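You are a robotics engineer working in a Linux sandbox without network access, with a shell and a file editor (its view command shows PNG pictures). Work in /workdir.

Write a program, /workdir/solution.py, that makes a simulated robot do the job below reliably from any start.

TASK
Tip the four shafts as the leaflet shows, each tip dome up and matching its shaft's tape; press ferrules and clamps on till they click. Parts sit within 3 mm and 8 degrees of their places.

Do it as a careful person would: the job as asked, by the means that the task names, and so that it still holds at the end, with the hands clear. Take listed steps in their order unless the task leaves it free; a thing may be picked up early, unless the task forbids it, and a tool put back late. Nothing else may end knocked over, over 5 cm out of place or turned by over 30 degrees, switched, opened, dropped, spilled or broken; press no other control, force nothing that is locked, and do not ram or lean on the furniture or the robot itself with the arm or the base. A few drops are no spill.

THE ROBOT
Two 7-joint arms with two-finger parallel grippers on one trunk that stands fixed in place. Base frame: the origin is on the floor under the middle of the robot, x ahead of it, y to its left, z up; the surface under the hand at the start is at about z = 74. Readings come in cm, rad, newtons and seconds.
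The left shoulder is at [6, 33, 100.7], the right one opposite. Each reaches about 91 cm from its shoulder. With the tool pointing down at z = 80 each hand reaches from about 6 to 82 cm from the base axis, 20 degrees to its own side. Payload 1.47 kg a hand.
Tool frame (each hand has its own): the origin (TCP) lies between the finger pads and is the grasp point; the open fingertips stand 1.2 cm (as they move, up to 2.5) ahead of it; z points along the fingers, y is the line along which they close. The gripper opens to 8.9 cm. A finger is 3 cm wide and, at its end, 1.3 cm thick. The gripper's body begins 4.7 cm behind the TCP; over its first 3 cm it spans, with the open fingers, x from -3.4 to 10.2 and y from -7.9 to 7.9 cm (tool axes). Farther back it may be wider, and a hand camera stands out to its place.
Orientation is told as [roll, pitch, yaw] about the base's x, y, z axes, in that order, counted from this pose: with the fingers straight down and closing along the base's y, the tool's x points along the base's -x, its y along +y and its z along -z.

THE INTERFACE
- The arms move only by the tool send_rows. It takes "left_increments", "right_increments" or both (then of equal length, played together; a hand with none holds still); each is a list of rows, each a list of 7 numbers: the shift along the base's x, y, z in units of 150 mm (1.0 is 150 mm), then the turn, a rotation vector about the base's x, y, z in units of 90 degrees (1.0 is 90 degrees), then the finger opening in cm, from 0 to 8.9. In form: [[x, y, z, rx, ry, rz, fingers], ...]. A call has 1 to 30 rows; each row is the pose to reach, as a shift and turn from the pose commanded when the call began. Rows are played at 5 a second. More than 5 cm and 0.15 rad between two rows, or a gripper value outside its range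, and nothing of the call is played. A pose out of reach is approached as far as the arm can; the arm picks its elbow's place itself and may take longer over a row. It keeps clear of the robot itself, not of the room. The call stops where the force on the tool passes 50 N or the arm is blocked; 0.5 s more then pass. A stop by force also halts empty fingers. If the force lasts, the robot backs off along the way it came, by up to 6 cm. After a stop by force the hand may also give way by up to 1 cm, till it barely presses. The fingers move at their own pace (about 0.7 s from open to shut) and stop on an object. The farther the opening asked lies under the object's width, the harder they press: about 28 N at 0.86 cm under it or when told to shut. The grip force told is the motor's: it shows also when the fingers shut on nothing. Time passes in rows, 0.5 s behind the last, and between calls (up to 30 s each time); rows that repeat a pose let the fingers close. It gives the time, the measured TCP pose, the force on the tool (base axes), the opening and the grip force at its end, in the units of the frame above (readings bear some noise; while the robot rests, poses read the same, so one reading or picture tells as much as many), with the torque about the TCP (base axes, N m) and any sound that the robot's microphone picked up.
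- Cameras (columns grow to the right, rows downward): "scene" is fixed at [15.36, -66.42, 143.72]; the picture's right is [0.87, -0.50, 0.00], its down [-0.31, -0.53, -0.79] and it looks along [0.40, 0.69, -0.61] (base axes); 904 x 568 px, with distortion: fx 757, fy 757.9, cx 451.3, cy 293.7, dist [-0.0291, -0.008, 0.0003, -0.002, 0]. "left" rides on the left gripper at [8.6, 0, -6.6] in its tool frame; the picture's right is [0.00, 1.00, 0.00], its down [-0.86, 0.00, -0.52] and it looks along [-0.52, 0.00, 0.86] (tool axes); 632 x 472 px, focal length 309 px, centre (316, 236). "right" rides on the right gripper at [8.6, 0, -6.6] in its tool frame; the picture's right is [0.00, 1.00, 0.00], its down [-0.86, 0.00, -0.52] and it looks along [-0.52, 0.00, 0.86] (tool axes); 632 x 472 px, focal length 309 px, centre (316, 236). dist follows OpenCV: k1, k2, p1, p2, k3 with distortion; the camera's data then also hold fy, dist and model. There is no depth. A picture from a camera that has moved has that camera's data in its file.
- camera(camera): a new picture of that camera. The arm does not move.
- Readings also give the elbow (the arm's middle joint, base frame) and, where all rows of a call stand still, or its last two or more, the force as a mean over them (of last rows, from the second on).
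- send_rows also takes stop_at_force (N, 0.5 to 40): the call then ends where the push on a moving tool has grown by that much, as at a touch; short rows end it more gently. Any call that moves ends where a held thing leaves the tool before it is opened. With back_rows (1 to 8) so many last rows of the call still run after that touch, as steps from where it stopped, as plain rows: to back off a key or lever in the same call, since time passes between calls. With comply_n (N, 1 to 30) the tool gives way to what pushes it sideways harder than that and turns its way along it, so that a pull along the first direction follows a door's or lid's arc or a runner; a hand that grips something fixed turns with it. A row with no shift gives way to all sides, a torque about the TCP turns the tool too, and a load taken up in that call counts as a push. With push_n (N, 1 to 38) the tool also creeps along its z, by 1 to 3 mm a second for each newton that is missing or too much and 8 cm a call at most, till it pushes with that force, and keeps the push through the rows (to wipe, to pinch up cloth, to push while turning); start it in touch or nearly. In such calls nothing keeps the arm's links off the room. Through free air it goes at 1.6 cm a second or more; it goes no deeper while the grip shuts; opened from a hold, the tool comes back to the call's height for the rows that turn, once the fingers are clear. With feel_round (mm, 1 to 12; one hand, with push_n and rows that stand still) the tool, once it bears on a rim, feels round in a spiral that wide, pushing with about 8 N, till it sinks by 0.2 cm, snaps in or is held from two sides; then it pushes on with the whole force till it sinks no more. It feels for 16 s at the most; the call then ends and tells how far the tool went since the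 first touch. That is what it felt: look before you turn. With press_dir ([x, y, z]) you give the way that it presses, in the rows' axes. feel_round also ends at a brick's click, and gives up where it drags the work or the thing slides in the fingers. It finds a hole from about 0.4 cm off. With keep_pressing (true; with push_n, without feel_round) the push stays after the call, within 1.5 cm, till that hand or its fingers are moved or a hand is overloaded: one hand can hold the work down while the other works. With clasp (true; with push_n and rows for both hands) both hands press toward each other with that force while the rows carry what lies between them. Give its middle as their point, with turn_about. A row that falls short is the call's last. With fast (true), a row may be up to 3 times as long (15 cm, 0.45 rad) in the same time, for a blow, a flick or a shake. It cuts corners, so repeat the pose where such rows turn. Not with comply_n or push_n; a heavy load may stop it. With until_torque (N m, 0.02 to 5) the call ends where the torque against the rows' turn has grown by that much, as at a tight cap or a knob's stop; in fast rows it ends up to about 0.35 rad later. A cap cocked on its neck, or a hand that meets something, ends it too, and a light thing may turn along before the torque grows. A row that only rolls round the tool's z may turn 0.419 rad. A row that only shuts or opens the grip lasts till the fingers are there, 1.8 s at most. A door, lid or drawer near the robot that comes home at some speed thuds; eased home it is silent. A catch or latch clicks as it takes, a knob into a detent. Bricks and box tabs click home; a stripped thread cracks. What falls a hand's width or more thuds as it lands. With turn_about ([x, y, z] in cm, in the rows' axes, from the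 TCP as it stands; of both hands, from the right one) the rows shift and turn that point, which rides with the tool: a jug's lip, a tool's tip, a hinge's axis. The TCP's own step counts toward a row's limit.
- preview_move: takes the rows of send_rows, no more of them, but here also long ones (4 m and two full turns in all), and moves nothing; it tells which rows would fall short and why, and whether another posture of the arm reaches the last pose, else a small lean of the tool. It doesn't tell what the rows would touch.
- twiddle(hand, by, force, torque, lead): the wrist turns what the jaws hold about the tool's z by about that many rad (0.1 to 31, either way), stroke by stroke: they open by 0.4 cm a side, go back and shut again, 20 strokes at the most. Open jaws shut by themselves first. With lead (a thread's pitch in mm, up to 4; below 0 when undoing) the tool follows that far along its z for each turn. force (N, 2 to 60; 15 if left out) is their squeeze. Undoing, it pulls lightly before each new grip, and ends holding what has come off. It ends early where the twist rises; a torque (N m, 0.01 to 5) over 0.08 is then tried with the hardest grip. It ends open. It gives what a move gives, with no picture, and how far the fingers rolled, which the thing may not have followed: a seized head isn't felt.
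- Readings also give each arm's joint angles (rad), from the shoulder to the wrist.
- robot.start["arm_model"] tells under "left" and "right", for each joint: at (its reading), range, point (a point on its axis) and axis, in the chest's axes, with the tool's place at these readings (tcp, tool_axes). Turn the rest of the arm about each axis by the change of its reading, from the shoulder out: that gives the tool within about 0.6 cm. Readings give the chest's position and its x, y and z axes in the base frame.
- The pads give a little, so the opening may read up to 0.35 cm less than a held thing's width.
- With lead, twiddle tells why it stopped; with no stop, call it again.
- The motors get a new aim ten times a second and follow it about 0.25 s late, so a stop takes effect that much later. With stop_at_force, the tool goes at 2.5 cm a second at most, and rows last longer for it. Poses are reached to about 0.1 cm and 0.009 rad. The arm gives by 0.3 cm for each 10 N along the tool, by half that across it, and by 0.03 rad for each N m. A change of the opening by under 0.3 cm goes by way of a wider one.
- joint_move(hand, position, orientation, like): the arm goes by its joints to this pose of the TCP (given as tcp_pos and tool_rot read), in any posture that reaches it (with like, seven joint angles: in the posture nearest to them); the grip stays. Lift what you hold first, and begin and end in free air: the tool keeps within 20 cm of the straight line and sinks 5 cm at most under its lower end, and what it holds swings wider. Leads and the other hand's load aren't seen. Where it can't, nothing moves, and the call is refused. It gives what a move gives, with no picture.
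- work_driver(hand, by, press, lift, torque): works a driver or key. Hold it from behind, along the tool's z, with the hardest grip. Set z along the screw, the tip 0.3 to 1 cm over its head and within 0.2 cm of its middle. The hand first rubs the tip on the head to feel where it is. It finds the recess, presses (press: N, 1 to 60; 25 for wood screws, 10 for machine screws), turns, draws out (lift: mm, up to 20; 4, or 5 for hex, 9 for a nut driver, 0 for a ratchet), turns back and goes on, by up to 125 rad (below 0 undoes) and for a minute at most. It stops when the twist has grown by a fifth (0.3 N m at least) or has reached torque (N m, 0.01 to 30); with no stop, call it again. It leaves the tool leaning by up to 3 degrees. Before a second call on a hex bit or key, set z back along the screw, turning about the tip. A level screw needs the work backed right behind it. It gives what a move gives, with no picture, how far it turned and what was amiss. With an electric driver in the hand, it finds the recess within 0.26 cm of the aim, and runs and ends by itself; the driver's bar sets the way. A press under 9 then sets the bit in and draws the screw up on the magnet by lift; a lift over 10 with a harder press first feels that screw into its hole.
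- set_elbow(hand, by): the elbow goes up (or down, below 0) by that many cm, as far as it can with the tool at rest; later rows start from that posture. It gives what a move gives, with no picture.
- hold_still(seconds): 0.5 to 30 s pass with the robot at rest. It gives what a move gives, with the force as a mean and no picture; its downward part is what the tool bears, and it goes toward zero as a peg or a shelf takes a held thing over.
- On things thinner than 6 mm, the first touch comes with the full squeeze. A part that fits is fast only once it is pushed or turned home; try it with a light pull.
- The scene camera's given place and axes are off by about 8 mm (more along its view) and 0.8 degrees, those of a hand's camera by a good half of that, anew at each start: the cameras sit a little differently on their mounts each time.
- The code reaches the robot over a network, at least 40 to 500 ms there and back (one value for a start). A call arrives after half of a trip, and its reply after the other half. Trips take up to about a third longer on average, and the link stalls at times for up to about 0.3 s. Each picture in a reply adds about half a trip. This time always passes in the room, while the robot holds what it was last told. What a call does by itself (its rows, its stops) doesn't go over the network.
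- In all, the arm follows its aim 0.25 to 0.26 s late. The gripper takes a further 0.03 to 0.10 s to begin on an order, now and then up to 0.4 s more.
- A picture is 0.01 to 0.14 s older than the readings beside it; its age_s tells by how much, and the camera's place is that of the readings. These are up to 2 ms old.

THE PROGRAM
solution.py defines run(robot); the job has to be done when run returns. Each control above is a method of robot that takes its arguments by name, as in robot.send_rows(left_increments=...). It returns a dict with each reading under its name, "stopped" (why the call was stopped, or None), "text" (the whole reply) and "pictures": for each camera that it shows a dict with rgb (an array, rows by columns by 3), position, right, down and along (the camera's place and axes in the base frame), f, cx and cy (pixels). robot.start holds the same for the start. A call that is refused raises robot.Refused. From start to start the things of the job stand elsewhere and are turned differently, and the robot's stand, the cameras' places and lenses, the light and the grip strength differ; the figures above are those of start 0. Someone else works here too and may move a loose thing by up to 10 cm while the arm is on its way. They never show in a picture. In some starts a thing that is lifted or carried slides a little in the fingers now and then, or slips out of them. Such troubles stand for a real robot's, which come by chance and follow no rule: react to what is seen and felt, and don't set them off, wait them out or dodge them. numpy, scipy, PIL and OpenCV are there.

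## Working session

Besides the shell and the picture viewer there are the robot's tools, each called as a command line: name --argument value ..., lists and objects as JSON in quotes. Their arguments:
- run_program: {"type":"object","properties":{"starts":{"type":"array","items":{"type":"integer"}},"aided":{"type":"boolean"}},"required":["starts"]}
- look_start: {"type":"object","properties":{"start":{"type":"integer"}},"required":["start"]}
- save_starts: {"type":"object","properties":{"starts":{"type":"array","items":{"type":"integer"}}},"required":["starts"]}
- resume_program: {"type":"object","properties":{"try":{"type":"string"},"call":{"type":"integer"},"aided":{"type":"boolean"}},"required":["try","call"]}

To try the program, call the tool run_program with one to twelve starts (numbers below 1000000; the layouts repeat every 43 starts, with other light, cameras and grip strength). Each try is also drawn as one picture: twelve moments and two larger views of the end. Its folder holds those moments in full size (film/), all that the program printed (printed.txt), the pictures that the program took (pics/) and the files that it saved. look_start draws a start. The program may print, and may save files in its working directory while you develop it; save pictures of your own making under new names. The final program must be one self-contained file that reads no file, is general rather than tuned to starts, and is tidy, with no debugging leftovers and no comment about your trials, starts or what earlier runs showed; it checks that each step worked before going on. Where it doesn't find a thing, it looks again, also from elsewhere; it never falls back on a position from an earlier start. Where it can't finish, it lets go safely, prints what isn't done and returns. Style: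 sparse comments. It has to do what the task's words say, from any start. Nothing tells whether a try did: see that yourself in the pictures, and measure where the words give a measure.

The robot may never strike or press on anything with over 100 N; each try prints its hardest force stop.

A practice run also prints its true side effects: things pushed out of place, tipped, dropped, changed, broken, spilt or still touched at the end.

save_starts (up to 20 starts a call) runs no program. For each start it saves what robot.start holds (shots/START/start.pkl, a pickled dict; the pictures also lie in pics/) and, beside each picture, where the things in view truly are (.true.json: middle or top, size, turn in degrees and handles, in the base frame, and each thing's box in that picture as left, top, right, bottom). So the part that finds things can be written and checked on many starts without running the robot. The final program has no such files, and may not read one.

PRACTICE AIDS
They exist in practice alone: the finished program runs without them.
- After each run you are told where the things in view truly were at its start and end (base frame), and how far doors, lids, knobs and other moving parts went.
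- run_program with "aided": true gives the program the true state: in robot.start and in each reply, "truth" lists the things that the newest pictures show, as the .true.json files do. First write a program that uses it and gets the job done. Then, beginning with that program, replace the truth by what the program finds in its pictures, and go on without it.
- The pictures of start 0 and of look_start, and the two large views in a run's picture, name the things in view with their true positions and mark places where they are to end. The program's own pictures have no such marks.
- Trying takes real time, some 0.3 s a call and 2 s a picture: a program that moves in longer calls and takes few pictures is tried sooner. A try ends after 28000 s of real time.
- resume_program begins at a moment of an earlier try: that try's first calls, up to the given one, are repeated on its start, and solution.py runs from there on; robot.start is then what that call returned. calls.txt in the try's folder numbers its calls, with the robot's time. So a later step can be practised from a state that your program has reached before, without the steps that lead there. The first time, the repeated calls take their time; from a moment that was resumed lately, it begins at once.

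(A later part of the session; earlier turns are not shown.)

```bash
cd /workdir; cat src/h_grasp.py src/i_handle.py
```

```text
TILTS = (-60, 30)
# How high above an upright part's foot the fingertips may hold it for fitting, best first.
GRIP_HEIGHTS = {"ferrule": (0.85, 1.2), "clamp": (3.0,)}
# The most that a grasp may cost: as a rule, and when nothing else is left.
CLEAN, BOLD = 3.0, 9.0


class Grasp:
    """A hold on a part whose middle lies across (along the tool's x) and depth behind the fingertips.

    swing is the change of tilt with which the part is then set down."""

    def __init__(self, part, yaw, tilt, across, depth, spare, swing=0.0, width=None):
        self.part, self.swing, self.width = part, swing, width or 2 * part.shape.radius
        self.opening = self.width + spare
        self.pose = np.array([*(part.centre - tool_axes(yaw, tilt) @ [across, 0, finger_reach(self.width) - depth]), yaw, tilt])
        self.gap = drop(part.shape, part.axis) - finger_drop(tilt, across, depth)

    def load(self):
        """The part in the tool's frame."""
        axes = tool_axes(*self.pose[3:])
        return self.part.moved(axes.T, -axes.T @ self.pose[:3])


def finger_drop(tilt, across, depth):
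    """How far below a held part's middle the fingers reach."""
    c, s = np.cos(np.radians(tilt)), np.sin(np.radians(tilt))
    return depth * c - across * s + 1.5 * abs(s)


def awkward(hand, yaw):
    return max(abs(yaw * hand.left - 100) - 100, 0) / 100 + abs(yaw - hand.pose[3]) / 1500


def reaches(hand, point):
    return strain(hand, np.array([*(point + 2.5 * UP), 0, 0])) < REACH - 1.5


def fitting_grasps(hand, part):
    """Holds from straight above on an upright part, each with its cost."""
    heights = GRIP_HEIGHTS.get(part.kind, (0.25,))
    for yaw, across, height, spare in itertools.product(range(-30, 300, 10), (0, 0.45, -0.45, 0.85, -0.85, 1.1, -1.1), heights, (1.5, 0.8)):
        cost = awkward(hand, yaw * hand.left) + across ** 2 + height - heights[0] + 0.4 * (1.5 - spare)
        yield cost, Grasp(part, yaw * hand.left, 0, across, part.shape.half - height, spare)


def moving_grasps(hand, part, turning):
    """Holds by which a part can be set down elsewhere: as it lies, or turned toward upright."""
    shape = part.shape
    if part.lean < 10 or part.lean > 170:
        yaws = [hand.left * yaw for yaw in range(-30, 300, 15)]
    else:
        yaws = [hand.unwound(heading(part.axis) + flip) for flip in (0, 180)]
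    if part.lean > 130:
        finals = {90: 0, 100: 0.1, 105: 0.3} if shape is TIP else {90: 0, 100: 0.3}
    else:
        finals = {0: 0, 15: 0.1, 25: 0.25, 35: 0.5} if shape is TIP else {0: 0, 7: 0.2} if shape is CLAMP else {0: 0, 7: 0.1, 14: 0.3}
    walls = np.concatenate([np.arange(low + 0.03, high, 0.06) for _, low, high in shape.walls])
    across, depth = (grid.ravel() for grid in np.meshgrid(np.arange(-3, 3.01, 0.1), np.arange(-2.2, 3, 0.1)))
    for yaw, tilt in itertools.product(yaws, np.arange(TILTS[0], TILTS[1] + 1, 5)):
        lean = np.degrees(np.arctan2(-part.axis @ turn(yaw)[:, 0], part.axis[2]))
        swings = {np.sign(lean) * final - lean: cost for final, cost in finals.items()} if turning else {0: abs(tilt) / 60}
        if turning and part.lean > 170:
            swings.update({-swing: cost for swing, cost in swings.items()})
        swings = {swing: cost for swing, cost in swings.items() if TILTS[0] - 3 <= tilt + swing <= TILTS[1] + 3}
        if not swings:
            continue
        axis = part.axis @ tool_axes(yaw, tilt)
        back = depth[:, None] - walls * axis[2]
        inside = np.minimum(1.5 - np.abs(across[:, None] + walls * axis[0]), np.minimum(back, 3 - back))
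        held = 0.06 * ramp(inside, 0, 0.35).sum(1) / (0.45 if shape is TIP else 0.7)
        gap = drop(shape, part.axis) - finger_drop(tilt, across, depth)
        for swing, cost in swings.items():
            fall = finger_drop(tilt + swing, across, depth) - drop(shape, tool_axes(yaw, tilt + swing) @ axis)
            cost = (cost + awkward(hand, yaw) + 3 * (1 - np.minimum(held, 1)) ** 2 + 1.5 * np.maximum(fall + 0.1, 0)
                    + 0.03 * np.abs(across) + (max(abs(tilt + 10), abs(tilt + swing + 10)) / 90) ** 2)
            for least, spare in itertools.product((0.05, 0.35, 1.1), (1.5, 0.8)):
                k = np.where((gap > least) & (held > 0.3) & (fall < 0.7), cost, np.inf).argmin()
                if gap[k] > least and held[k] > 0.3 and fall[k] < 0.7:
                    yield cost[k] + 0.4 * (1.5 - spare), Grasp(part, yaw, tilt, across[k], depth[k], spare, swing)
    if not turning and abs(part.lean - 90) < 12:
        for flip, across, depth, spare in itertools.product((90, 270), (0, 0.7, -0.7, 1.1, -1.1), (0.4, 0.0), (1.5, 0.8)):
            yaw = hand.unwound(heading(part.axis) + flip)
            yield 1.2 - depth + across ** 2 + awkward(hand, yaw), Grasp(part, yaw, 0, across, depth, spare, width=2 * shape.half)


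class Planner(Bench):
    """Chooses grasps and places that the room and the arm allow."""

    def crowding(self, pose, opening, floor, solids):
        """What it costs that the hand comes near things; infinite if it would touch them."""
        if strain(self.hand, pose) > REACH:
            return np.inf
        fingers = finger_points(pose, opening)
        room = clearance(fingers, [solid for solid in solids if solid.centre[2] + solid.span[2] > floor[2] + 0.3], 0.8)
        if room < 0.12:
            return np.inf
        body = body_points(pose)
        room = min(room, clearance(body, solids, 1.1) - 0.3)
        if room < 0.12:
            return np.inf
        points, station = np.vstack([fingers[::2], body]), self.station
        posts = [Solid([*point[:2], station.table], [0.3, 0.3, point[2] - station.table], rounded=True)
                 for point in self.clutter if np.linalg.norm((point - pose[:3])[:2]) < 16 and np.linalg.norm((point - floor)[:2]) > 1.4]
        inroad = -clearance(points, station.yards(2, 7), 0)
        trespass = np.interp(inroad, [0, 0.2, 3], [0, CLEAN, 4.5]) + 2 * (0.5 - max(clearance(points, posts, 0.5), -0.3))
        return 2.5 * (0.8 - room) ** 2 + trespass

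    def clear_grasps(self, part, options, limit, solids=None):
        solids, floor = solids or self.solids(part), np.array([*part.centre[:2], part.bottom])
        tried = [tool_axes(*failed.pose[3:]) for failed in self.blocked if among(part, [failed.part])]

        def surcharge(grasp):
            again = 2 * sum((axes * tool_axes(*grasp.pose[3:])).sum(0)[1:].prod() ** 8 for axes in tried)
            return self.crowding(grasp.pose, grasp.opening, floor, solids) + again

        return cheapest(options, surcharge, limit)

    def can_grip(self, part, solids, turning_only=False):
        """Whether the part could be taken from among these solids."""
        options = list(fitting_grasps(self.hand, part) if part.lean < 10 else moving_grasps(self.hand, part, True))
        if not turning_only:
            options += moving_grasps(self.hand, part, False)
        return any(self.clear_grasps(part, options, CLEAN - 0.4, solids))

    def way_to(self, goal, start=None):
        """A path to the goal that ends with a straight descent, or None."""
        path = self.route(self.above(goal), start)
        return path and path + [goal]

    def first_in_reach(self, grasps):
        for cost, grasp in itertools.islice(grasps, 0, 60, 5):
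            path = self.way_to(grasp.pose)
            if path and self.hand.can_follow(path):
                note("plan", round(cost, 2), grasp.pose, grasp.load.centre, grasp.opening)  # DEV
                return grasp
        return None

    def free_spots(self, solids):
        """The level places with the most room round them, each with its cost."""
        station, spots = self.station, []
        for u, v in itertools.product(np.arange(-19, -4, 0.9), np.arange(-14.4, 14.5, 0.9)):
            spot = station.point(u, v)
            inside = (BOARD_HALF - np.abs((spot - station.board[:3]) @ turn(station.board[3])))[:2].min()
            if inside > 1.6 or inside < -1.6:
                spot[2] += 1.0 * (inside > 0)
                above = [solid for solid in solids if solid.centre[2] + solid.span[2] > spot[2] + 0.3]
                room = clearance(spot + np.outer([0.4, 1.5, 3, 4.5], UP), above, 3.2)
                if room > 1.8:
                    remote = sum(not reaches(hand, spot) for hand in self.hands)
                    spots.append((3.2 - room + 0.03 * abs(v) + 0.05 * max(33 - spot[0], 0) + 0.3 * (inside < 0) + remote, spot))
        return sorted(spots, key=lambda spot: spot[0])[:80]

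    def places(self, grasp, solids, spots):
        """Poses at which the held part rests on a free spot, best first, with the part as it then lies."""
        hand, tilt, options = self.hand, grasp.pose[4] + grasp.swing, []
        for yaw in hand.left * np.arange(-30, 300, 15):
            laid = grasp.load.moved(tool_axes(yaw, tilt), 0)
            sink = max(-laid.bottom, -finger_points(np.array([0, 0, 0, yaw, tilt]), grasp.width)[:, 2].min())
            cost = awkward(hand, yaw) + 0.8 * (1 + laid.axis @ self.station.axes[:, 0]) * (50 < laid.lean < 130)
            options += [(cost + room, (np.array([*(spot - laid.centre)[:2], spot[2] + sink, yaw, tilt]), spot)) for room, spot in spots]
        for _, (pose, spot) in cheapest(options, lambda option: self.crowding(option[0], grasp.width + 1.5, option[1], solids)):
            laid = grasp.load.moved(tool_axes(*pose[3:]), pose[:3])
            laid.axis = UP if laid.lean < 50 else -UP if laid.lean > 130 else unit(laid.axis * [1, 1, 0])
            laid.centre[2] = spot[2] + drop(laid.shape, laid.axis)
            yield pose, laid

    def plan_move(self, part, turning, limit, shun):
        """A grasp, and a pose at which to let go with the part as it then lies; or None."""
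        solids, tried = self.solids(part), []
        spots = self.free_spots(solids + list(shun))
        for cost, grasp in self.clear_grasps(part, moving_grasps(self.hand, part, turning), limit):
            if any(np.abs([*(grasp.pose - other.pose)[3:], grasp.swing - other.swing]).max() < 8 for other in tried):
                continue
            tried.append(grasp)
            if len(tried) > 8:
                break
            path = self.way_to(grasp.pose)
            if not path or not self.hand.can_follow(path):
                continue
            for pose, laid in itertools.islice(self.places(grasp, solids, spots), 0, 60, 6):
                onward = (shun or self.can_grip(laid, solids, True)) and self.way_to(pose, grasp.pose)
                if onward and self.hand.can_follow(path[-3:] + onward):
                    note("plan move", turning, round(cost, 2), grasp.pose, grasp.load.centre, "gap", round(grasp.gap, 2), grasp.swing, pose, laid.centre, laid.axis)  # DEV
                    return grasp, (pose, laid)
        return None

    def plan_slide(self, part):
        """The smallest shift of the board that lets the fingers get at the part, or None."""
        station = self.station
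        board, found = station.board, None
        for length, (u, v) in itertools.product((1.8, 2.6), ((-1, 0), (0, 1), (0, -1), (1, 0))):
            shift = station.axes @ [u, v, 0] * length
            station.board = board + [*shift, 0]
            u, v, _ = (station.slid + shift) @ station.axes
            if found is None and -2.8 < u < 0.3 and abs(v) < 2.8 and self.can_grip(part, self.solids(part)):
                found = shift
        station.board = board
        return found
def sight_part(view, part, reach):
    """Where the view shows a part of known height and attitude, and how surely."""
    def score(shifts):
        return shape_score([view], part.shape, part.centre + shifts, part.axis, part.kind) - 0.02 * (shifts ** 2).sum(1) / reach ** 2

    shift, value = max((maximise(score, np.zeros(3), [spread, spread, 0], 10) for spread in (reach / 3, reach)), key=lambda fit: fit[1])
    return part.centre + shift, value


class Handler(Planner):
    """Takes parts and sets them down."""

    def is_intruded(self, view, pose):
        """Whether a clamp that is not known of shows where the hand is about to go."""
        points = np.vstack([finger_points(pose, self.hand.width + 1)[::5], body_points(pose)])
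        points = points[points[:, 2] < self.station.table + LAYER - 0.6]
        if len(points) < 20 or any(np.linalg.norm(place - pose[:3]) < 2 for place in self.alarms):
            return False
        known = [part.solid() for part in self.parts] + self.station.shaft_solids()
        hidden = np.min([Solid(box.centre, box.half + 0.4, box.axes).hit(view.eye, points - view.eye) for box in known], 0) < 999
        orange = view.sees(points) * sample(view.likeness("clamp"), view.project(points)) > 0.5
        note("  intruder", round((orange & ~hidden).mean(), 3))  # DEV
        return (orange & ~hidden).mean() > 0.03

    def approach(self, pose, height):
        """Comes down on the pose as far as this height over it, watching and feeling for things in the way."""
        hand = self.hand
        self.travel(self.above(pose))
        if self.is_intruded(hand.look(), pose):
            self.alarms.append(pose[:3])
            raise Trouble("something has come in the way")
        hand.trim()
        hand.move([[*pose[:2], *hand.pose[2:]]], hold=0)
        if hand.pose[2] > pose[2] + height + 0.1 and hand.lower(hand.pose[2] - pose[2] - height, step=0.5):
            raise Trouble("the hand met something")

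    def take(self, grasp):
        """Grips the part and lifts it a little."""
        hand, part = self.hand, grasp.part
        self.blocked.append(grasp)
        self.open_to(grasp.opening)
        self.approach(grasp.pose, 2 * drop(part.shape, part.axis) - grasp.gap + 0.6)
        view = hand.look()
        view.hide_behind(self.station.blinds())
        centre, score = sight_part(view, part, 0.3)
        note("hover", centre - part.centre, round(score, 2), view.tcp - hand.pose[:3], truth_near(part.centre))  # DEV
        if score < min(0.25, 0.45 * part.score) or np.linalg.norm(centre - part.centre) > 0.6:
            raise Trouble("the part is not where it was")
        hand.shift([*(grasp.pose[:3] + centre - part.centre - view.tcp)[:2], -0.2], hold=0)
        hand.trim()
        if hand.lower(hand.pose[2] - grasp.pose[2], step=0.3):
            if hand.pose[2] > grasp.pose[2] + 0.4:
                raise Trouble("the fingers met something")
            hand.shift(0.1 * UP)
        width = hand.grip(grasp.width - (0.9 if part.shape is FERRULE else 0.6))
        note("  grip", width, hand.read("gripper_force"), hand.read("force"), round(hand.read("tcp_pos")[2] - grasp.pose[2], 2))  # DEV
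        if abs(width - grasp.width + 0.05) > 0.25 or hand.read("gripper_force") < 6:
            hand.grip(grasp.opening)
            raise Trouble("the grip missed")
        self.blocked.pop()
        self.parts.remove(part)
        hand.grasp, hand.held_width, hand.snapped = grasp, width, False
        hand.shift(1.5 * UP, step=0.5, hold=0)
        self.check_hold()

    def holds(self):
        return self.hand.grasp is not None and self.hand.opening > self.hand.held_width - 0.25

    def check_hold(self):
        if not self.holds():
            raise Trouble("the part slipped out")

    def let_go(self, rise):
        hand = self.hand
        hand.grip(hand.held_width + 0.4)
        hand.grip(hand.held_width + 1.2)
        hand.grasp = None
        hand.shift(rise * UP, step=1.0, hold=0)

    def set_down(self, planned=None):
        """Puts the held part on a free spot."""
        hand, solids = self.hand, self.solids()
        others = itertools.islice(self.places(hand.grasp, solids, self.free_spots(solids)), 0, 600, 15)
        occupied = []
        for pose, laid in itertools.chain([planned] if planned else [], others):
            if any(np.linalg.norm(laid.centre - spot) < 4 for spot in occupied) or not self.try_travel(self.above(pose)):
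                continue
            self.check_hold()
            hand.trim()
            touched = hand.lower(hand.pose[2] - pose[2] - 0.8, step=0.5) or hand.lower(1.4)
            note("  set down", touched, hand.pose - pose)  # DEV
            if hand.pose[2] < pose[2] + 1.0 or len(occupied) > 1:
                hand.shift(0.1 * UP, hold=0)
                self.parts.append(laid)
                return self.let_go(2 * laid.shape.half + 1)
            occupied.append(laid.centre)
        raise Trouble("no place to set the part down")

    def move_part(self, part, limit, shun=()):
        """Sets the part down on a free spot, nearer to upright if that can be done; False if no way was found."""
        plan = part.lean > 10 and self.plan_move(part, True, CLEAN, shun) or self.plan_move(part, False, limit, shun)
        if plan:
            self.take(plan[0])
            self.set_down(plan[1])
        return bool(plan)

    def slide_board(self, shift):
        """Draws the board by its ridge."""
        hand, station = self.hand, self.station
        ridge = station.board_solids()[1]
        solids, options = [solid for solid in self.solids() if not np.allclose(solid.centre, ridge.centre)], []
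        for v, flip in itertools.product(np.arange(-8, 8.1, 1), (0, 180)):
            piece = Part("ridge", station.on_board(RIDGE_AT + [0, v, 0]), UP, 0)
            grasp = Grasp(piece, hand.unwound(station.board[3] + 90 + flip), 0, 0, 0.1, 1.5, width=2 * RIDGE_HALF[0])
            options.append((0.1 * abs(v) + awkward(hand, grasp.pose[3]), grasp))
        grasp = self.first_in_reach(cheapest(options, lambda grasp: self.crowding(grasp.pose, grasp.opening, grasp.part.centre - 0.35 * UP, solids)))
        if not grasp:
            raise Trouble("no way to grip the board")
        self.open_to(grasp.opening)
        self.approach(grasp.pose, 0)
        width = hand.grip(grasp.width - 0.6)
        note("slide", shift, width, hand.read("force"))  # DEV
        if abs(width - grasp.width) < 0.3:
            station.slid = station.slid + shift
            hand.follow([hand.pose + [*shift, 0, 0]], step=0.2, stop_at_force=12)
        hand.grip(grasp.opening)
        self.survey()

    def make_room(self, part):
        """Moves a neighbouring part or the board out of the fingers' way; False if that would not help."""
        if self.can_grip(part, self.solids(part)):
            return False
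        fixed = self.station.fixed_solids() + self.station.board_solids() + self.station.shaft_solids()
        near = sorted((other for other in self.parts if other is not part), key=lambda other: clearance(other.skin(), [part.solid()], 20))[:4]
        if not self.can_grip(part, fixed) and part.bottom < self.station.table + 0.5:
            parts, self.parts = self.parts, []
            shift = self.plan_slide(part)
            self.parts = parts
            if shift is not None:
                self.slide_board(shift)
            return shift is not None
        helpful = [other for other in near if self.can_grip(part, fixed + [third.solid() for third in near if third is not other])]
        shun = [Solid(part.centre, [5, 5, 8], rounded=True)]
        for other in helpful + [other for other in near if other not in helpful]:
            note("make room", other.kind, other.centre)  # DEV
            if not self.inspect(other):
                raise Trouble("a part is not where it was")
            if self.move_part(other, BOLD, shun):
                return True
        return False
```

```bash
cd /workdir; cat src/j_job.py; cat dev/dev.py dev/spoil.py dev/report.py
```

```text
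SHAFT_SHAPES = (SHAFT, FERRULED_SHAFT, TIPPED_SHAFT, SHAFT_FOOT)
TIP_SEAT = STACK_TOPS[1] + TIP.half
# Views of a shaft's top, as the hand's tilt, the camera's elevation and its distance.
LEVEL_VIEWS = [(50, 7, 12), (40, 6.5, 14), (55, 9, 11)]
WINDOW_VIEWS = [(25, 22, 15), (10, 37, 15)]


def sight_shafts(view, station, shaft):
    """Where the view shows the foot of a shaft, judged from the whole row."""
    def score(shifts):
        sums = 0
        for k, (foot, stack) in enumerate(zip(station.shafts, station.stacks)):
            contour = SHAFT_SHAPES[stack].contour(view.eye, foot + shifts, UP + 0 * shifts)
            sums = sums + np.array(view.match(contour)) * (2 if k == shaft else 1)
        return sums[0] / (sums[1] + 20) - 0.1 * (shifts ** 2).sum(1)

    shift, value = max((maximise(score, np.zeros(3), [spread] * 3, 12) for spread in (0.08, 0.2)), key=lambda fit: fit[1])
    note("  shafts", shift, round(value, 2))  # DEV
    return station.shafts[shaft] + shift


def sight_load(view, load):
    """The held part in the tool's frame, as the view shows it."""
    def varied(changes):
        return load.centre + changes[:, :3], Rotation.from_rotvec(np.outer(changes[:, 3], [0, 1, 0])).apply(load.axis)

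    def score(changes):
        centres, axes = varied(changes)
        doubt = np.log1p((changes / [0.3, 0.08, 0.1, 0.02]) ** 2).sum(1)
        return shape_score([view], load.shape, view.tcp + centres @ view.tool.T, axes @ view.tool.T, load.kind) - 0.008 * doubt

    fits = [maximise(score, [0, 0, slid, 0], np.array([0.1, 0.05, 0.05, 0.01]) * wide, 12) for slid, wide in ((0, 0.6), (0, 1.5), (0, 4), (0.6, 3))]
    change, value = max(fits, key=lambda fit: fit[1])
    note("  load", load.kind, change * [1, 1, 1, 57], round(value, 2))  # DEV
    (centre,), (axis,) = varied(change[None])
    return Part(load.kind, centre, axis, value)


def shows_tip_in_clamp(view, foot):
    """Whether the clamp's windows show something much darker than the ferrule where the tip belongs."""
    toward = heading(view.eye - foot)
    wall = foot + np.array([0.66 * turn(toward + angle)[:, 0] for angle in range(-55, 56, 5)])
    tip, ferrule = (np.percentile(view.colour(wall[:, None] + np.outer(heights, UP)).min(-1).mean(1), 85) for heights in ((7.9, 8.0, 8.1), (6.9, 7.2, 7.5)))
    note("  window", round(tip, 2), round(ferrule, 2))  # DEV
    return tip < 0.65 * ferrule


class Job(Handler):
    def __init__(self, robot):
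        super().__init__(robot)
        self.carried, self.failures, self.searches, self.given_up = None, [], 0, set()

    def hover(self, shaft, height):
        """Brings the held part's foot to this height over the top of the shaft."""
        hand, load = self.hand, self.hand.grasp.load
        for yaw in self.station.yaw + hand.left * np.array([0, 0, 15, 30, -15, 50, 70]):
            foot = tool_axes(yaw, 0) @ (load.centre - load.shape.half * load.axis)
            if self.try_travel(np.array([*(self.station.top(shaft) + height * UP - foot), yaw, 0])):
                hand.trim()
                return self.check_hold()
            self.untwist()
        self.failures.append((hand, self.station.top(shaft)))
        raise Trouble("no way to the shaft")

    def aim(self, shaft, heights):
        """Looks and comes down to each height in turn; returns where the TCP will be when part and shaft meet."""
        hand, station, contacts = self.hand, self.station, []
        hand.move([hand.pose], hold=3)
        for height in heights + heights[-1:] * 2:
            view = hand.look()
            load = sight_load(view, hand.grasp.load)
            held = load.moved(view.tool, view.tcp)
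            view.hide_behind([held.solid()])
            top = sight_shafts(view, station, shaft) + station.top(shaft) - station.shafts[shaft]
            contacts.append(hand.pose[:3] + top - held.centre + held.shape.half * held.axis)
            note("aim", contacts[-1] - hand.pose[:3], contacts[-1], truth_near(held.centre), held.centre)  # DEV
            contact = np.median(contacts, 0)
            hand.move([[*(contact + height * UP), *hand.pose[3:]]], step=0.5, hold=2)
            self.check_hold()
            if len(contacts) >= len(heights) and np.linalg.norm((contacts[-1] - contact)[:2]) < 0.08:
                break
        return contact, load

    def fit_ferrule(self, shaft):
        hand = self.hand
        self.hover(shaft, 1.3)
        self.aim(shaft, [0.8, 0.5])
        hand.lower(2.0, step=0.2)
        if not hand.snapped:
            hand.press(12, 1, feel_round=4)
        hand.press(12 if hand.snapped else 16)
        if not hand.snapped:
            hand.shift(3 * UP, step=0.5)
            raise Trouble("the ferrule did not click")
        self.let_go(3)

    def tip_offset(self, shaft):
        """How far the tip is seen to sit from the shaft's axis; infinite if it is not seen there."""
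        hand, view = self.hand, self.hand.look()
        if hand.grasp:
            view.hide_behind([hand.grasp.load.moved(view.tool, view.tcp).solid()])
        seat = sight_shafts(view, self.station, shaft) + TIP_SEAT * UP
        tip = Part(self.station.tapes[shaft], seat, UP, 0)
        centre, score = sight_part(view, tip, 0.6)
        note("  tip on shaft", centre - seat, round(score, 2), truth_near(seat))  # DEV
        return np.linalg.norm(centre - seat) if score > 0.38 and has_its_colour([view], tip) else np.inf

    def centre_tip(self, middle, squeeze):
        """Two pinches at right angles, on tip and ferrule together, centre the one on the other."""
        hand = self.hand
        level, yaw = middle[2] + finger_reach(1.4) - 1.1, hand.pose[3]
        for pinch in (yaw + 90 * hand.left, yaw):
            hand.move([[*middle[:2], level + 2.2, *hand.pose[3:]], [*middle[:2], level + 2.2, pinch, 0]])
            hand.trim()
            hand.move([[*middle[:2], level + 2.0, pinch, 0]], hold=0)
            if hand.lower(2.0, step=0.4):
                raise Trouble("the fingers met the tip")
            for width in (squeeze, 1.7, 2.8):
                hand.grip(width)
        hand.shift(2.5 * UP, step=1.0)

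    def fit_tip(self, shaft):
        hand = self.hand
        self.hover(shaft, 1.3)
        _, load = self.aim(shaft, [0.7, 0.4])
        if not hand.lower(1.0, step=0.12, force=3):
            raise Trouble("the tip did not meet the ferrule")
        hand.shift(0.05 * UP, hold=0)
        middle = hand.pose[:3] + hand.axes @ load.centre
        self.let_go(1.0)
        for squeeze in (0.75, 0.45):
            self.centre_tip(middle, squeeze)
            offset = self.tip_offset(shaft)
            if not 0.14 < offset < 0.6:
                break
        if offset > 0.25:
            raise Trouble("the tip does not sit in the middle")

    def doubt_tip(self, shaft, axis=UP):
        """Counts the shaft's tip as loose again."""
        station = self.station
        station.stacks[shaft] = 1
        self.parts.append(Part(station.tapes[shaft], station.shafts[shaft] + TIP_SEAT * UP, axis, 0, known_way=axis[2] < 0))

    def side_view(self, shaft, attitudes):
        """A picture of the shaft's top from the side, by whichever hand gets there."""
        seat = self.station.shafts[shaft] + TIP_SEAT * UP
        for hand in sorted(self.hands, key=lambda hand: hand is not self.hand):
            self.use(hand)
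            self.open_to(OPEN)
            self.untwist()
            for (tilt, rise, distance), swing in itertools.product(attitudes, (0, -20, 20, -40)):
                yaw, rise = self.station.yaw + swing * hand.left, np.radians(rise)
                pose = camera_pose(seat + distance * turn(yaw) @ [-np.cos(rise), 0, np.sin(rise)], yaw, tilt)
                if self.is_free(pose, self.airspace()) and self.try_travel(pose):
                    return hand.look()
        raise Trouble("no way to look at the shaft from the side")

    def check_dome(self, shaft):
        """Looks at the tip's profile; if its flat side is up, it must come off again."""
        view = self.side_view(shaft, LEVEL_VIEWS)
        tip = Part(self.station.tapes[shaft], sight_shafts(view, self.station, shaft) + TIP_SEAT * UP, UP, 0)
        if dome_profile(view, tip) < 0:
            self.doubt_tip(shaft, -UP)

    def press_shut(self, level):
        """Presses with the shut fingers on a clamp whose top is at this level."""
        hand = self.hand
        hand.grip(0)
        hand.lower(hand.pose[2] - finger_reach(0) - level + 0.5, step=0.25)
        hand.press(14)
        hand.shift(2.5 * UP, step=1.0)

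    def fit_clamp(self, shaft):
        hand = self.hand
        for nudge in (0, 0.1, -0.1, 0):
            self.hover(shaft, 2.4)
            if self.tip_offset(shaft) > 0.3:
                self.doubt_tip(shaft)
                raise Trouble("the tip is not in its place")
            contact, _ = self.aim(shaft, [1.0, 0.6, 0.4])
            if nudge:
                hand.shift(nudge * hand.axes[:, 0])
            hand.lower(2.0, step=0.15, force=3)
            depth = contact[2] - hand.pose[2]
            note("CLAMP first", round(depth, 2))  # DEV
            if depth < 1.3:
                depth = contact[2] - hand.press(8, 5)
                note("CLAMP pressed", round(depth, 2))  # DEV
            if 0.5 < depth < 1.3:
                # The ring is round the tip: set free between the fingers, the clamp finds its own way down.
                hand.grip(hand.held_width + 0.4)
                hand.trim()
                hand.move([[*hand.pose[:2], self.station.table + STACK_TOPS[3] + 0.9 + finger_reach(2), *hand.pose[3:]]], hold=2)
                hand.grip(hand.held_width - 0.55)
                note("CLAMP freed", hand.opening)  # DEV
                if not self.holds():
                    hand.grasp = None
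                    self.press_shut(self.station.table + STACK_TOPS[3])
                    break
            elif depth >= 1.3:
                hand.lower(4.0 - depth, step=0.25, force=5)
                hand.press(12)
                if not hand.snapped:
                    hand.press(18)
                note("CLAMP end", round(contact[2] - hand.pose[2], 2), hand.snapped)  # DEV
                if hand.snapped:
                    self.let_go(3)
                    break
            hand.move([[*hand.pose[:2], contact[2] + 2.4, *hand.pose[3:]]], step=0.3)
        if not hand.snapped:
            raise Trouble("the clamp did not click")

    def check_clamp(self, shaft):
        """Looks whether the tip is still under the clamp; if not, the clamp must come off again."""
        station, view = self.station, self.side_view(shaft, WINDOW_VIEWS)
        if not shows_tip_in_clamp(view, sight_shafts(view, station, shaft)):
            self.parts.append(Part("clamp", station.top(shaft) - CLAMP.half * UP, UP, 0))
            station.stacks[shaft] = 1
            raise Trouble("there is no tip under the clamp")

    def fit(self, shaft):
        hand, station = self.hand, self.station
        kind, stack = hand.grasp.part.kind, station.stacks[shaft]
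        perch = Part(kind, station.top(shaft) + shape_of(kind).half * UP, UP, 0)
        try:
            (self.fit_ferrule, self.fit_tip, self.fit_clamp)[stack](shaft)
        except Trouble:
            if hand.snapped and hand.grasp:
                self.let_go(3)
            if not self.holds():
                self.parts.append(perch)
            raise
        station.stacks[shaft] += 1
        if stack:
            (self.check_dome if stack == 1 else self.check_clamp)(shaft)

    def choose(self, shaft):
        """The part to deal with next for this shaft, or None if none is known."""
        station, perched = self.station, self.perched()
        own = [part for part in perched if station.is_on(shaft, part.centre)]
        if own:
            return max(own, key=lambda part: part.centre[2] + part.shape.half)

        def effort(part):
            failed = sum(np.linalg.norm(place - part.centre) < 1.5 for _, place in self.failures)
            return 20 * (part.lean > 10 and (part.lean < 170 or part.known_way)) + 30 * failed + np.linalg.norm(part.centre - station.top(shaft))

        found = [part for part in self.parts if part.kind == station.needs(shaft)[0] and part not in perched]
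        return self.carried if self.carried in found else min(found, key=effort, default=None)

    def search(self):
        """Looks the place over again, more widely each time, and then with the other hand."""
        if self.searches % 3 == 2:
            self.use(self.hands[self.hand is self.hands[0]])
        self.survey(2 * (self.searches % 3))
        self.searches += 1

    def step(self, shaft):
        """Does the next thing that brings the shaft on, with the hand that suits it best."""
        part, goal = self.choose(shaft), self.station.top(shaft)
        if part is None:
            return self.search()

        def fitness(hand):
            here, there = (sum(other is hand and np.linalg.norm(place - point) < 1.5 for other, place in self.failures) for point in (part.centre, goal))
            return 9 * reaches(hand, part.centre) + 2 * reaches(hand, goal) + (hand is self.hand) - 2.5 * here - 1.5 * there

        self.use(max(self.hands, key=fitness))
        try:
            if part in self.parts:
                self.deal_with(part, shaft)
        except OutOfReach as trouble:
            note("REACH", trouble)  # DEV
            self.failures.append((self.hand, part.centre))
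        return None

    def deal_with(self, part, shaft):
        station = self.station
        if not self.inspect(part):
            self.mistakes.append(part)
            self.parts.remove(part)
            return None if station.is_on(shaft, part.centre) else self.search()
        self.searches = 0
        self.untwist()
        if part.lean < 10 or part.lean > 170:
            part.axis = UP * np.sign(part.axis[2])
            for level in station.table + np.array([0, 1, 3, STACK_TOPS[1]]):
                if abs(part.bottom - level) < 0.25 and (part.shape is not TIP or part.lean < 10):
                    part.centre[2] = level + part.shape.half
        ready = part.lean < 10 and part.kind == station.needs(shaft)[0] and reaches(self.hand, station.top(shaft))
        for limit in (CLEAN, BOLD):
            if grasp := ready and self.first_in_reach(self.clear_grasps(part, fitting_grasps(self.hand, part), limit)):
                self.take(grasp)
                return self.fit(shaft)
            if self.move_part(part, limit):
                self.carried = self.parts[-1]
                return None
            if limit == CLEAN and self.make_room(part):
                return None
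        raise OutOfReach(f"no way to grip the {part.kind}")

    def recover(self):
        """Gets the hand clear and empty, and looks the place over again."""
        hand = self.hand
        if not self.holds():
            hand.grasp = None
            hand.grip(max(hand.width, hand.opening + 0.8))
        self.rise()
        if hand.grasp:
            self.untwist()
            self.set_down()
        self.survey()

    def work(self):
        station, troubled = self.station, False
        for stack, shaft in itertools.product(range(3), range(4)):
            for _ in range(30):
                if station.stacks[shaft] > stack or shaft in self.given_up:
                    break
                try:
                    note("=====", stack, shaft, self.hand.reading["t"])  # DEV
                    if troubled:
                        self.recover()
                        troubled = False
                    self.step(shaft)
                except (Trouble, self.hand.robot.Refused) as trouble:
                    note("TROUBLE", trouble)  # DEV
                    print("Going on after trouble:", trouble)
                    troubled = True
                if self.searches > 8:
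                    break
            if station.stacks[shaft] <= stack:
                self.given_up.add(shaft)
                self.searches = 0

    def finish(self):
        """Lets go of anything held and takes the hand away."""
        hand = self.hand
        if self.holds():
            try:
                self.rise()
                self.set_down()
            except Trouble:
                hand.lower(hand.pose[2] - self.station.table, step=0.5)
                self.let_go(3)
        self.park(hand)


def run(robot):
    job = Job(robot)
    try:
        for hand in job.hands:
            job.park(hand)
        job.find_rack()
        job.use(job.hands[int(job.station.middle[1] > 2)])
        job.work()
    except (Trouble, robot.Refused) as trouble:
        print("Stopped:", trouble)
    try:
        job.finish()
    except (Trouble, robot.Refused) as trouble:
        print("The hand could not be parked:", trouble)
    if not job.station or not job.station.tapes:
        print("Not done: no shaft was tipped.")
    elif job.station.wanted():
        for shaft, tape in enumerate(job.station.tapes):
            if needs := job.station.needs(shaft):
                print(f"Not done: the shaft with the {tape} tape lacks its", ", ".join(kind + " tip" * (kind == tape) for kind in needs))
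    else:
        print("All four shafts are tipped and clamped.")
import atexit, pickle, re, time
np.set_printoptions(suppress=True, precision=2, linewidth=250)
LOG = open("log.txt", "w")
KEPT = []


def note(*things):
    print(*[round(float(t), 2) if isinstance(t, (float, np.floating)) else t for t in things], file=LOG, flush=True)


def brief(text):
    return [re.sub(r"; the commanded.*|stopped in|\(\w+ hand\)|the force on the tool changed by as much as was ", "", line)[:150] for line in text.split("\n")
            if line.startswith(("heard", "stopped")) or "went since" in line or "out of reach" in line]


def keep(hand, reply):
    picture = dict(reply["pictures"][hand.side])
    picture.pop("rgb")
    truth = reply.get("truth")
    load = hand.grasp and (hand.grasp.load.kind, hand.grasp.load.centre, hand.grasp.load.axis)
    KEPT.append(dict(side=hand.side, pic=picture, mount=hand.mount.copy(), gains=hand.gains, opening=hand.opening, pose=hand.pose.copy(), load=load,
                     truth=truth["things"] if isinstance(truth, dict) else truth, t=hand.reading["t"]))
    note(f"    [pic {len(KEPT) - 1}]", hand.pose, hand.reading[hand.side + "_joint angles"])
    with open("kept.pkl", "ab") as file:
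        pickle.dump(KEPT[-1], file)


def truth_near(point):
    things = [t for t in KEPT[-1]["truth"] or [] if t["name"].endswith(("cue tip", "ferrule", "tip clamp"))]
    if not things:
        return ""
    t = min(things, key=lambda t: np.linalg.norm(np.array(t["centre"]) - point))
    return f"<{t['name'].split()[0]} {t['centre']} {t['tilt']}>"
SPOIL = set(TIP_COLOURS)
_find_top, _check_dome = find_top, Job.check_dome


def true_tilt(kind):
    for k in KEPT[::-1]:
        for t in k["truth"] or []:
            if t["name"] == kind + " cue tip":
                return t["tilt"]


def find_top(views, part, before):
    _find_top(views, part, before)
    if part.kind in SPOIL:
        if abs(part.axis[2]) > 0.5:
            part.axis = part.axis * np.sign(part.axis[2]) * (1 if true_tilt(part.kind) > 90 else -1)
        elif part.axis @ before.axis < 0:
            part.axis = -part.axis
        note("  spoiled", part.axis)
        part.known_way = True


def check_dome(self, shaft):
    kind = self.station.tapes[shaft]
    tilt = true_tilt(kind)
    for attitudes in (LEVEL_VIEWS[:1], LEVEL_VIEWS[1:]):
        view = self.side_view(shaft, attitudes)
        tip = Part(kind, sight_shafts(view, self.station, shaft) + TIP_SEAT * UP, UP, 0)
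        note("DOME", len(KEPT) - 1, kind, tip.centre, tilt, dome_profile(view, tip))
    SPOIL.discard(kind)
    if tilt > 90:
        self.doubt_tip(shaft, -UP)


Job.check_dome = check_dome
import sys,glob,re,pickle,collections
for d in [d for a in sys.argv[1:] for d in sorted(glob.glob(f'/workdir/runs/{a}*'))]:
    L=open(d+'/log.txt').read().split('\n'); last={}; f=open(d+'/kept.pkl','rb'); n=0
    while True:
        try: k=pickle.load(f); n+=1
        except EOFError: break
        for t in k['truth'] or []:
            if 'cue tip' in t['name']: last[t['name'].split()[0]]=(t['centre'],t['tilt'])
    c=collections.Counter(' '.join(l.split()[:2]) if l.startswith(('plan move','make room')) else l.split()[0] for l in L if l.strip())
    print('#',d.split('/')[-1],'pics',n,{k:c[k] for k in ('stock','ready','untwist','preview','plan move','make room','slide')},[l for l in L if l.startswith('stock')][0][6:42])
    print('  ',last)
    stage=''
    for l in L:
        if l.startswith('====='): stage=l[6:]
        if l.startswith(('TROUBLE','REACH')) or 'thud' in l or (l.startswith('stock') and 'missing []' not in l): print('   ',stage,l[:150])
    print('   clamps',[l.split()[1][0]+l.split()[2] for l in L if l.startswith('CLAMP')],'intruder',max(float(l.split()[1]) for l in L if l.startswith('  intruder')))
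    print('  ',open(d+'/printed.txt').read().strip().split('\n')[-1])
```

```bash
cd /workdir; grep -h "^DOME" runs/019_*/log.txt; cat dev/kin.py dev/load.py dev/sub.py dev/show.sh
```

```text
DOME 61 black [49.2  -5.36 82.  ] 180 -0.24
DOME 62 black [49.17 -5.42 82.15] 180 0.07
DOME 82 black [49.09 -5.38 81.99] 0 0.76
DOME 83 black [49.13 -5.55 81.9 ] 0 0.74
DOME 102 green [49.15  1.67 81.96] 180 -1.24
DOME 103 green [49.19  1.5  82.  ] 180 -0.93
DOME 130 green [49.21  1.64 81.98] 0 1.01
DOME 131 green [49.18  1.62 82.  ] 0 0.99
DOME 150 brown [49.23  8.57 82.07] 180 -1.15
DOME 151 brown [49.15  8.65 82.09] 180 -0.01
DOME 170 brown [49.25  8.69 82.03] 0 0.85
DOME 171 brown [49.17  8.6  82.06] 0 0.99
DOME 190 blue [49.2  15.64 82.01] 180 0.43
DOME 191 blue [49.24 15.6  82.04] 180 0.49
DOME 210 blue [49.15 15.53 82.09] 0 0.93
DOME 211 blue [49.11 15.66 82.04] 0 0.82
DOME 60 black [49.47 -5.36 81.93] 180 -1.21
DOME 61 black [49.43 -5.36 82.08] 180 -0.24
DOME 80 black [49.56 -5.34 81.86] 0 0.46
DOME 81 black [49.57 -5.38 82.05] 0 0.68
DOME 130 green [49.47  1.47 81.99] 180 -0.88
DOME 131 green [49.5   1.63 82.06] 180 -0.07
DOME 150 green [49.52  1.65 81.96] 0 0.54
DOME 151 green [49.54  1.7  82.12] 0 0.68
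DOME 170 brown [49.48  8.65 82.08] 180 -0.37
DOME 171 brown [49.47  8.62 81.88] 180 -0.82
DOME 190 brown [49.44  8.59 82.04] 0 0.96
DOME 191 brown [49.51  8.58 81.98] 0 0.76
DOME 210 blue [49.44 15.66 82.02] 180 -0.46
DOME 211 blue [49.54 15.51 82.14] 180 -1.16
DOME 230 blue [49.38 15.59 82.12] 0 0.79
DOME 231 blue [49.53 15.61 82.09] 0 1.18
DOME 65 black [49.25 -0.69 82.01] 180 0.36
DOME 66 black [49.39 -0.57 82.18] 180 0.75
DOME 85 black [49.48 -0.78 81.81] 0 0.7
DOME 86 black [49.52 -0.58 82.07] 0 0.84
DOME 105 green [49.4   6.39 81.95] 180 -0.14
DOME 106 green [49.45  6.38 82.11] 180 -0.33
DOME 125 green [49.19  6.3  82.04] 0 0.7
DOME 126 green [49.33  6.34 82.06] 0 0.67
DOME 62 black [ 44.36 -10.53  81.9 ] 180 0.03
DOME 63 black [ 44.42 -10.61  82.09] 180 0.17
DOME 82 black [ 44.44 -10.54  81.89] 0 0.44
DOME 83 black [ 44.44 -10.48  81.92] 0 1.0
DOME 92 green [44.38 -3.53 82.14] 180 -1.64
DOME 93 green [44.46 -3.46 82.03] 180 -0.33
DOME 140 green [44.43 -3.54 82.14] 0 0.19
DOME 141 green [44.32 -3.55 81.93] 0 -0.0
DOME 186 brown [44.4   3.54 82.12] 180 -0.31
DOME 187 brown [44.49  3.51 82.16] 180 -1.5
DOME 206 brown [44.4   3.49 82.15] 0 0.61
DOME 207 brown [44.38  3.41 82.03] 0 1.08
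DOME 226 blue [44.37 10.46 81.97] 180 -1.14
DOME 227 blue [44.36 10.61 81.85] 180 -0.67
DOME 247 blue [44.4  10.52 81.93] 0 0.61
DOME 248 blue [44.3  10.6  81.81] 0 0.67
import numpy as np,re,ast
from scipy.spatial.transform import Rotation as Rot
np.set_printoptions(suppress=True,precision=2,linewidth=200)
M=ast.literal_eval(open('/workdir/runs/003_start0/printed.txt').read().split('\n')[1])
R0=np.diag([-1.,1,-1])
def toolR(yaw=0,tilt=0): return Rot.from_euler('z',yaw,degrees=True).as_matrix()@Rot.from_euler('y',-tilt,degrees=True).as_matrix()@R0
def rot(a,t):
    K=np.array([[0,-a[2],a[1]],[a[2],0,-a[0]],[-a[1],a[0],0]]); return np.eye(3)+np.sin(t)*K+(1-np.cos(t))*K@K
def fk(side,q):
    m=M[side]; R=np.eye(3); t=np.array([0,0,100.7]); P=[];A=[]
    for p,a,q0,qi in zip(m['point'],m['axis'],m['at'],q):
        p=np.array(p);a=np.array(a)/np.linalg.norm(a); P.append(R@p+t);A.append(R@a); r=rot(a,qi-q0); t=t+R@(p-r@p); R=R@r
    return R@m['tcp']+t,R@np.array(m['tool_axes']).T,np.array(P),np.array(A)
def ik(side,p,R,q):
    lo,hi=np.array(M[side]['range']).T; q=np.array(q,float)
    for it in range(80):
        x,Rx,P,A=fk(side,q); e=np.r_[p-x,30*Rot.from_matrix(R@Rx.T).as_rotvec()]
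        if np.linalg.norm(e)<.02: return q
        J=np.r_[np.cross(A,x-P).T,30*A.T]; d=J.T@np.linalg.solve(J@J.T+4*np.eye(6),e); q=np.clip(q+d*min(1,.4/abs(d).max()),lo,hi)
if __name__=='__main__':
    for s in M: print(s,fk(s,np.zeros(7)))
    d=np.array([.707,-.707,0]); P=np.array([38,2,100.]); rng=np.random.default_rng(0)
    for dist in (8,25):
        R=toolR(135,-85); p=P-dist*d-R@[8.6,0,-6.6]; print(p)
        for k in range(12):
            q=ik('left',p,R,np.array([0,-.3,0,1.5,0,1,0])+rng.normal(size=7))
            if q is not None: print(q,fk('left',q)[2][[3,5]].ravel())
import glob,pickle,json,numpy as np,cv2,time,sys
np.set_printoptions(suppress=True,precision=2,linewidth=200)
for f in sorted(glob.glob('/workdir/src/*.py')): exec(compile(open(f).read(),f,'exec'))
class FH:
    def __init__(s,side='right',w=8.9,mount=None,gains=None):
        s.side=side; s.mount=np.zeros(6) if mount is None else mount; s.gains=np.ones(3) if gains is None else gains; s.reading={side+'_width':w}
def save(im,f='/tmp/a.png'):
    if im.dtype!=np.uint8: im=(np.clip(im,0,1)*255).astype(np.uint8)
    cv2.imwrite(f,im[...,::-1] if im.ndim==3 else im)
def grid(ims,cols):
    ims=list(ims)
    while len(ims)%cols: ims.append(0*ims[0])
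    return np.vstack([np.hstack(ims[i:i+cols]) for i in range(0,len(ims),cols)])
def dataset(d):
    D=pickle.load(open(d+'/data.pkl','rb'))
    for e in D['data']: e['pic']['rgb']=cv2.imdecode(e['pic']['rgb'],1); e['pic']['opening']=8.9
    return D
SETS={int(d.split('start')[1]):d for d in sorted(glob.glob('/workdir/runs/009_*')+glob.glob('/workdir/runs/010_*'))}
def true_rack(D):
    O=D['rack'][1]; return np.array([round((O[0]-4.3)/5)*5+4.3,round(O[1]/5)*5,74])
def things(e): return e['truth']['things'] if isinstance(e['truth'],dict) else e['truth']
def prepared(s):
    D=dataset(SETS[s]); O=true_rack(D); h=FH()
    try: h.mount=pickle.load(open(f'/tmp/mm{s}.pkl','rb'))
    except OSError: fit_mount(h,[e['pic'] for e in D['data'][:9]]); pickle.dump(h.mount,open(f'/tmp/mm{s}.pkl','wb'))
    bp=np.array([[u,v,1] for u in np.arange(-16.5,-7,.5) for v in np.arange(-10,10,.5)])+O
    vs=[View(e['pic'],h) for e in D['data'] if e['name']=='survey']
    h.gains=np.array([.73,.66,.52])/np.median(np.vstack([v.colour(bp)[v.sees(bp)>.99] for v in vs]),0)
    for e in D['data']: e['v']=View(e['pic'],h)
    D['O']=O; D['survey']=[e['v'] for e in D['data'] if e['name']=='survey']; D['over']=[e['v'] for e in D['data'] if e['name']=='over']
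    D['cloud']=align(D['survey'])[0]
    T={}
    for e in D['data'][:9]:
        for t in things(e):
            if t['name'].endswith(('cue tip','ferrule','tip clamp')): T[(t['name'],tuple(t['centre']))]=t
    D['parts']=list(T.values())
    for t in D['parts']: t['kind']=t['name'].split()[0] if 'cue' in t['name'] else t['name'].split()[-1]; t['close']=[e['v'] for e in D['data'] if e['name']==('close',t['name'],tuple(t['centre']))]
    return D
def draw(v,shape,c,a=UP,size=200,R=None,label='',extra=()):
    P,T,o=shape.contour(v.eye,np.array([c],float),unit(np.array([a],float))); P,T,o=P[0],T[0],o[0]; ok=np.linalg.norm(T,axis=1)>1e-6
    u=v.project(P[ok]); t=unit(v.project(P[ok]+.01*T[ok])-u); n=t[:,::-1]*[1,-1]*o[ok][:,None]
    m=(u.min(0)+u.max(0))/2; r=R or (u.max(0)-u.min(0)).max()/2*1.35+3; k=size/2/r
    im=cv2.warpAffine((np.clip(v.rgb,0,1)**.8*255).astype(np.uint8),np.array([[k,0,size/2-k*m[0]],[0,k,size/2-k*m[1]]]),(size,size),flags=cv2.INTER_CUBIC)
    for q,d in zip((u-m)*k+size/2,n):
        cv2.line(im,tuple(np.round(q).astype(int)),tuple(np.round(q+4*d).astype(int)),(0,255,255))
    cv2.putText(im,label,(2,12),0,.42,(255,255,0)); return im
def note(*a): pass
def run_pics(d):
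    K=[]; f=open(d+'/kept.pkl','rb')
    while True:
        try: K.append(pickle.load(f))
        except EOFError: break
    files=[x for x in sorted(glob.glob(d+'/pics/*.png'),key=lambda x:int(x.split('/')[-1].split('_')[0])) if not x.split('/')[-1].startswith('000_')]
    assert len(files)>=len(K),(len(files),len(K))
    for k,x in zip(K,files): k['file']=x
    return K
def view_of(k):
    return View(dict(k['pic'],rgb=cv2.imread(k['file'])[...,::-1],opening=k['opening']),FH(mount=k['mount'],gains=k['gains']))
def crop(v,point,r=70,size=300,label='',contours=(),dy=0):
    m=v.project(np.array(point))+[0,dy]; k=size/2/r
    im=cv2.warpAffine((np.clip(v.rgb,0,1)**.7*255).astype(np.uint8),np.array([[k,0,size/2-k*m[0]],[0,k,size/2-k*m[1]]]),(size,size),flags=cv2.INTER_CUBIC)
    for shape,c,a in contours:
        P,T,o=shape.contour(v.eye,np.array([c],float),unit(np.array([a],float))); ok=np.linalg.norm(T[0],axis=1)>1e-6
        for q,s in zip((v.project(P[0][ok])-m)*k+size/2,v.sees(P[0][ok])): cv2.circle(im,tuple(np.round(q).astype(int)),1,(0,255,255) if s>.5 else (255,0,255),-1)
    cv2.putText(im,label,(2,12),0,.42,(255,255,0)); return im
def sub(f,a,b):
    f='/workdir/src/'+[x for x in __import__('os').listdir('/workdir/src') if x.startswith(f)][0]
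    s=open(f).read(); assert s.count(a)==1,(f,s.count(a),a); open(f,'w').write(s.replace(a,b))
def cut(f,a,b,new):
    "replaces from the start of a up to the start of b"
    f='/workdir/src/'+[x for x in __import__('os').listdir('/workdir/src') if x.startswith(f)][0]
    s=open(f).read(); assert s.count(a)==1,(f,a); i=s.index(a); j=s.index(b,i+1) if b else len(s); open(f,'w').write(s[:i]+new+s[j:])
#!/bin/bash
# show.sh RUN FROM TO: the log between two picture numbers
grep -v '^   [a-z]' /workdir/runs/$1/log.txt | sed 's/[a-z]* hand would fall short//; s/(1 is at the shoulder)//; s/; another posture of the arm reaches the last pose/ AP/' | awk "/pic $2\\]/{f=1} /pic $3\\]/{f=0} f" | sed 's/^ *\(\[pic [0-9]*\] \[[^]]*\]\).*/\1/' | cut -c1-${4:-170}
```

```bash
cd /workdir; grep -n -m3 -B45 "found no way" runs/019_start2/log.txt | cut -c1-260 | head -80
```

```text
444-DOME 125 green [49.19  6.3  82.04] 0 0.7
445-    [pic 126] [46.26  6.35 84.15 -0.1  40.  ] [-0.391, 0.185, 1.056, 2.45, -1.623, 0.538, -1.079]
446-  shafts [-0.01 -0.   -0.03] 0.51
447-  bulge 1 [ 0.06 -0.02  0.14] -0.08
448-  bulge -1 [0.16 0.04 0.08] -0.13
449-DOME 126 green [49.33  6.34 82.06] 0 0.67
450-===== 1 2 1313.1
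451-    [pic 127] [30.98 11.27 83.19  0.   20.  ] [0.382, -0.398, 0.478, 2.929, -0.26, 0.346, -2.061]
452-    [pic 128] [29.98 12.27 83.19 90.   20.  ] [-0.031, -0.124, 0.885, 2.539, -0.164, 0.951, -0.618]
453-    [pic 129] [ 28.93  10.99  84.48 195.    10.  ] [-0.148, -0.346, 0.845, 2.641, 0.51, 0.908, 0.562]
454-  top votes brown [-0.03  0.03  1.  ] [1.]
455-  spoiled [ 0.03 -0.03 -1.  ]
456-inspect 3 brown [29.84 11.14 75.43] [ 0.03 -0.03 -1.  ] 178 0.69 True <brown [29.9, 11.4, 75.4] 0>
457-  colour brown 1.0
458-plan move True 1.6 [ 28.5   11.14  77.7  180.   -60.  ] [-1.3  0.   2.3] gap 0.07 75.0 [ 33.12  24.28  76.8  180.    15.  ] [31.28 24.28 74.67] [-1.  0. -0.]
459-    [pic 130] [ 28.5   11.14  83.44 180.   -60.  ] [0.515, -0.316, 0.826, 2.969, -1.497, 0.777, 2.684]
460-  intruder 0.0
461-    [pic 131] [ 28.5   11.14  78.92 180.   -60.  ] [0.447, 0.058, 0.878, 2.908, -1.71, 1.051, 2.915]
462-hover [0.03 0.19 0.  ] 0.57 [-0.01 -0.1   0.14] <brown [29.9, 11.4, 75.4] 0>
463-  grip 1.26 20.4 [0.4 0.5 0.2] -0.02
464-  rows {'stop_at_force': 4} 1361.5 [33.2  24.34 76.78] [-0.3  0.1  0.8] [' row 7 : asked']
465-  set down True [-0.02  0.01 -0.02  0.    0.  ]
466-===== 1 2 1366.8
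467-    [pic 132] [ 30.18  24.28  83.8  180.    10.  ] [0.969, -0.503, -0.703, 2.794, -0.318, 0.942, 0.571]
468-    [pic 133] [31.28 25.28 82.51 90.   20.  ] [1.237, -0.401, -0.749, 2.773, -0.689, 1.004, -0.538]
469-    [pic 134] [32.37 24.28 83.8   0.   10.  ] [1.23, -0.953, -1.03, 2.934, -1.105, 0.988, -2.019]
470-  bulge 1 [0.14 0.   0.13] 0.06
471-  bulge -1 [0.02 0.02 0.  ] 0.01
472-  top votes brown [ 1.    0.   -0.02] [-0.8   0.92]
473-  spoiled [-1.   -0.    0.02]
474-inspect 3 brown [31.46 24.08 74.74] [-1.   -0.    0.02] 89 0.53 True <brown [31.5, 24.3, 74.7] 90>
475-  colour brown 1.0
476-  preview [ 30.87  24.27  76.67 180.   -58.68] left hand would fall short: row 7, 8, 9, 10 (row 7: the arm would meet the robot's body; short by 0.1 cm and 0.401 rad; no clear posture reaches the last pose from here; it does with the tool turned b
477-  preview [ 29.12  23.94  76.67 195.   -58.68] left hand would fall short: row 7, 8, 9, 10 (row 7: the arm would meet the robot's body; short by 0.2 cm and 0.646 rad; another posture of the arm reaches the last pose)
478-  preview [ 29.25  23.63  76.67 210.   -58.68] left hand would fall short: row 7, 8, 9, 10 (row 7: the arm would meet the robot's body; short by 0.2 cm and 0.838 rad; another posture of the arm reaches the last pose)
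479-  preview [ 30.35  23.35  76.67 225.   -58.68] left hand would fall short: row 7, 8, 9, 10 (row 7: the arm would meet the robot's body; short by 0.2 cm and 0.925 rad; another posture of the arm reaches the last pose)
480-plan move True 0.61 [30.17 24.08 76.83  0.06  5.  ] [-1.1  0.   2.2] gap 0.16 -63.68 [ 35.52  10.52  77.67 150.   -58.68] [36.65  9.87 75.34] [0. 0. 1.]
481-    [pic 135] [30.17 24.08 83.5   0.06  5.  ] [1.234, -0.972, -1.012, 2.943, -1.005, 1.047, -2.053]
482-  intruder 0.0
483-    [pic 136] [30.17 24.08 78.64  0.06  5.  ] [1.326, -0.785, -1.241, 2.96, -1.196, 0.824, -1.965]
484-hover [-0.28  0.07  0.  ] 0.5 [-0.08 -0.04 -0.12] <brown [31.5, 24.3, 74.7] 90>
485-  grip 1.32 17.0 [ 0.4 -0.5 -0.4] -0.03
486-TROUBLE a move was stopped: out of reach
487-===== 1 2 1418.4
488-untwist [ 2.91 -0.84 -2.11  3.01  0.39 -1.55 -0.59]
489:TROUBLE it found no way there; nothing moved
490-===== 1 2 1422.8
491-untwist [ 2.21 -1.01 -0.73  2.78  1.46 -1.31 -1.4 ]
492:TROUBLE it found no way there; nothing moved
493-===== 1 2 1424.5
494-untwist [ 2.21 -1.01 -0.73  2.78  1.46 -1.31 -1.4 ]
495:TROUBLE it found no way there; nothing moved
```

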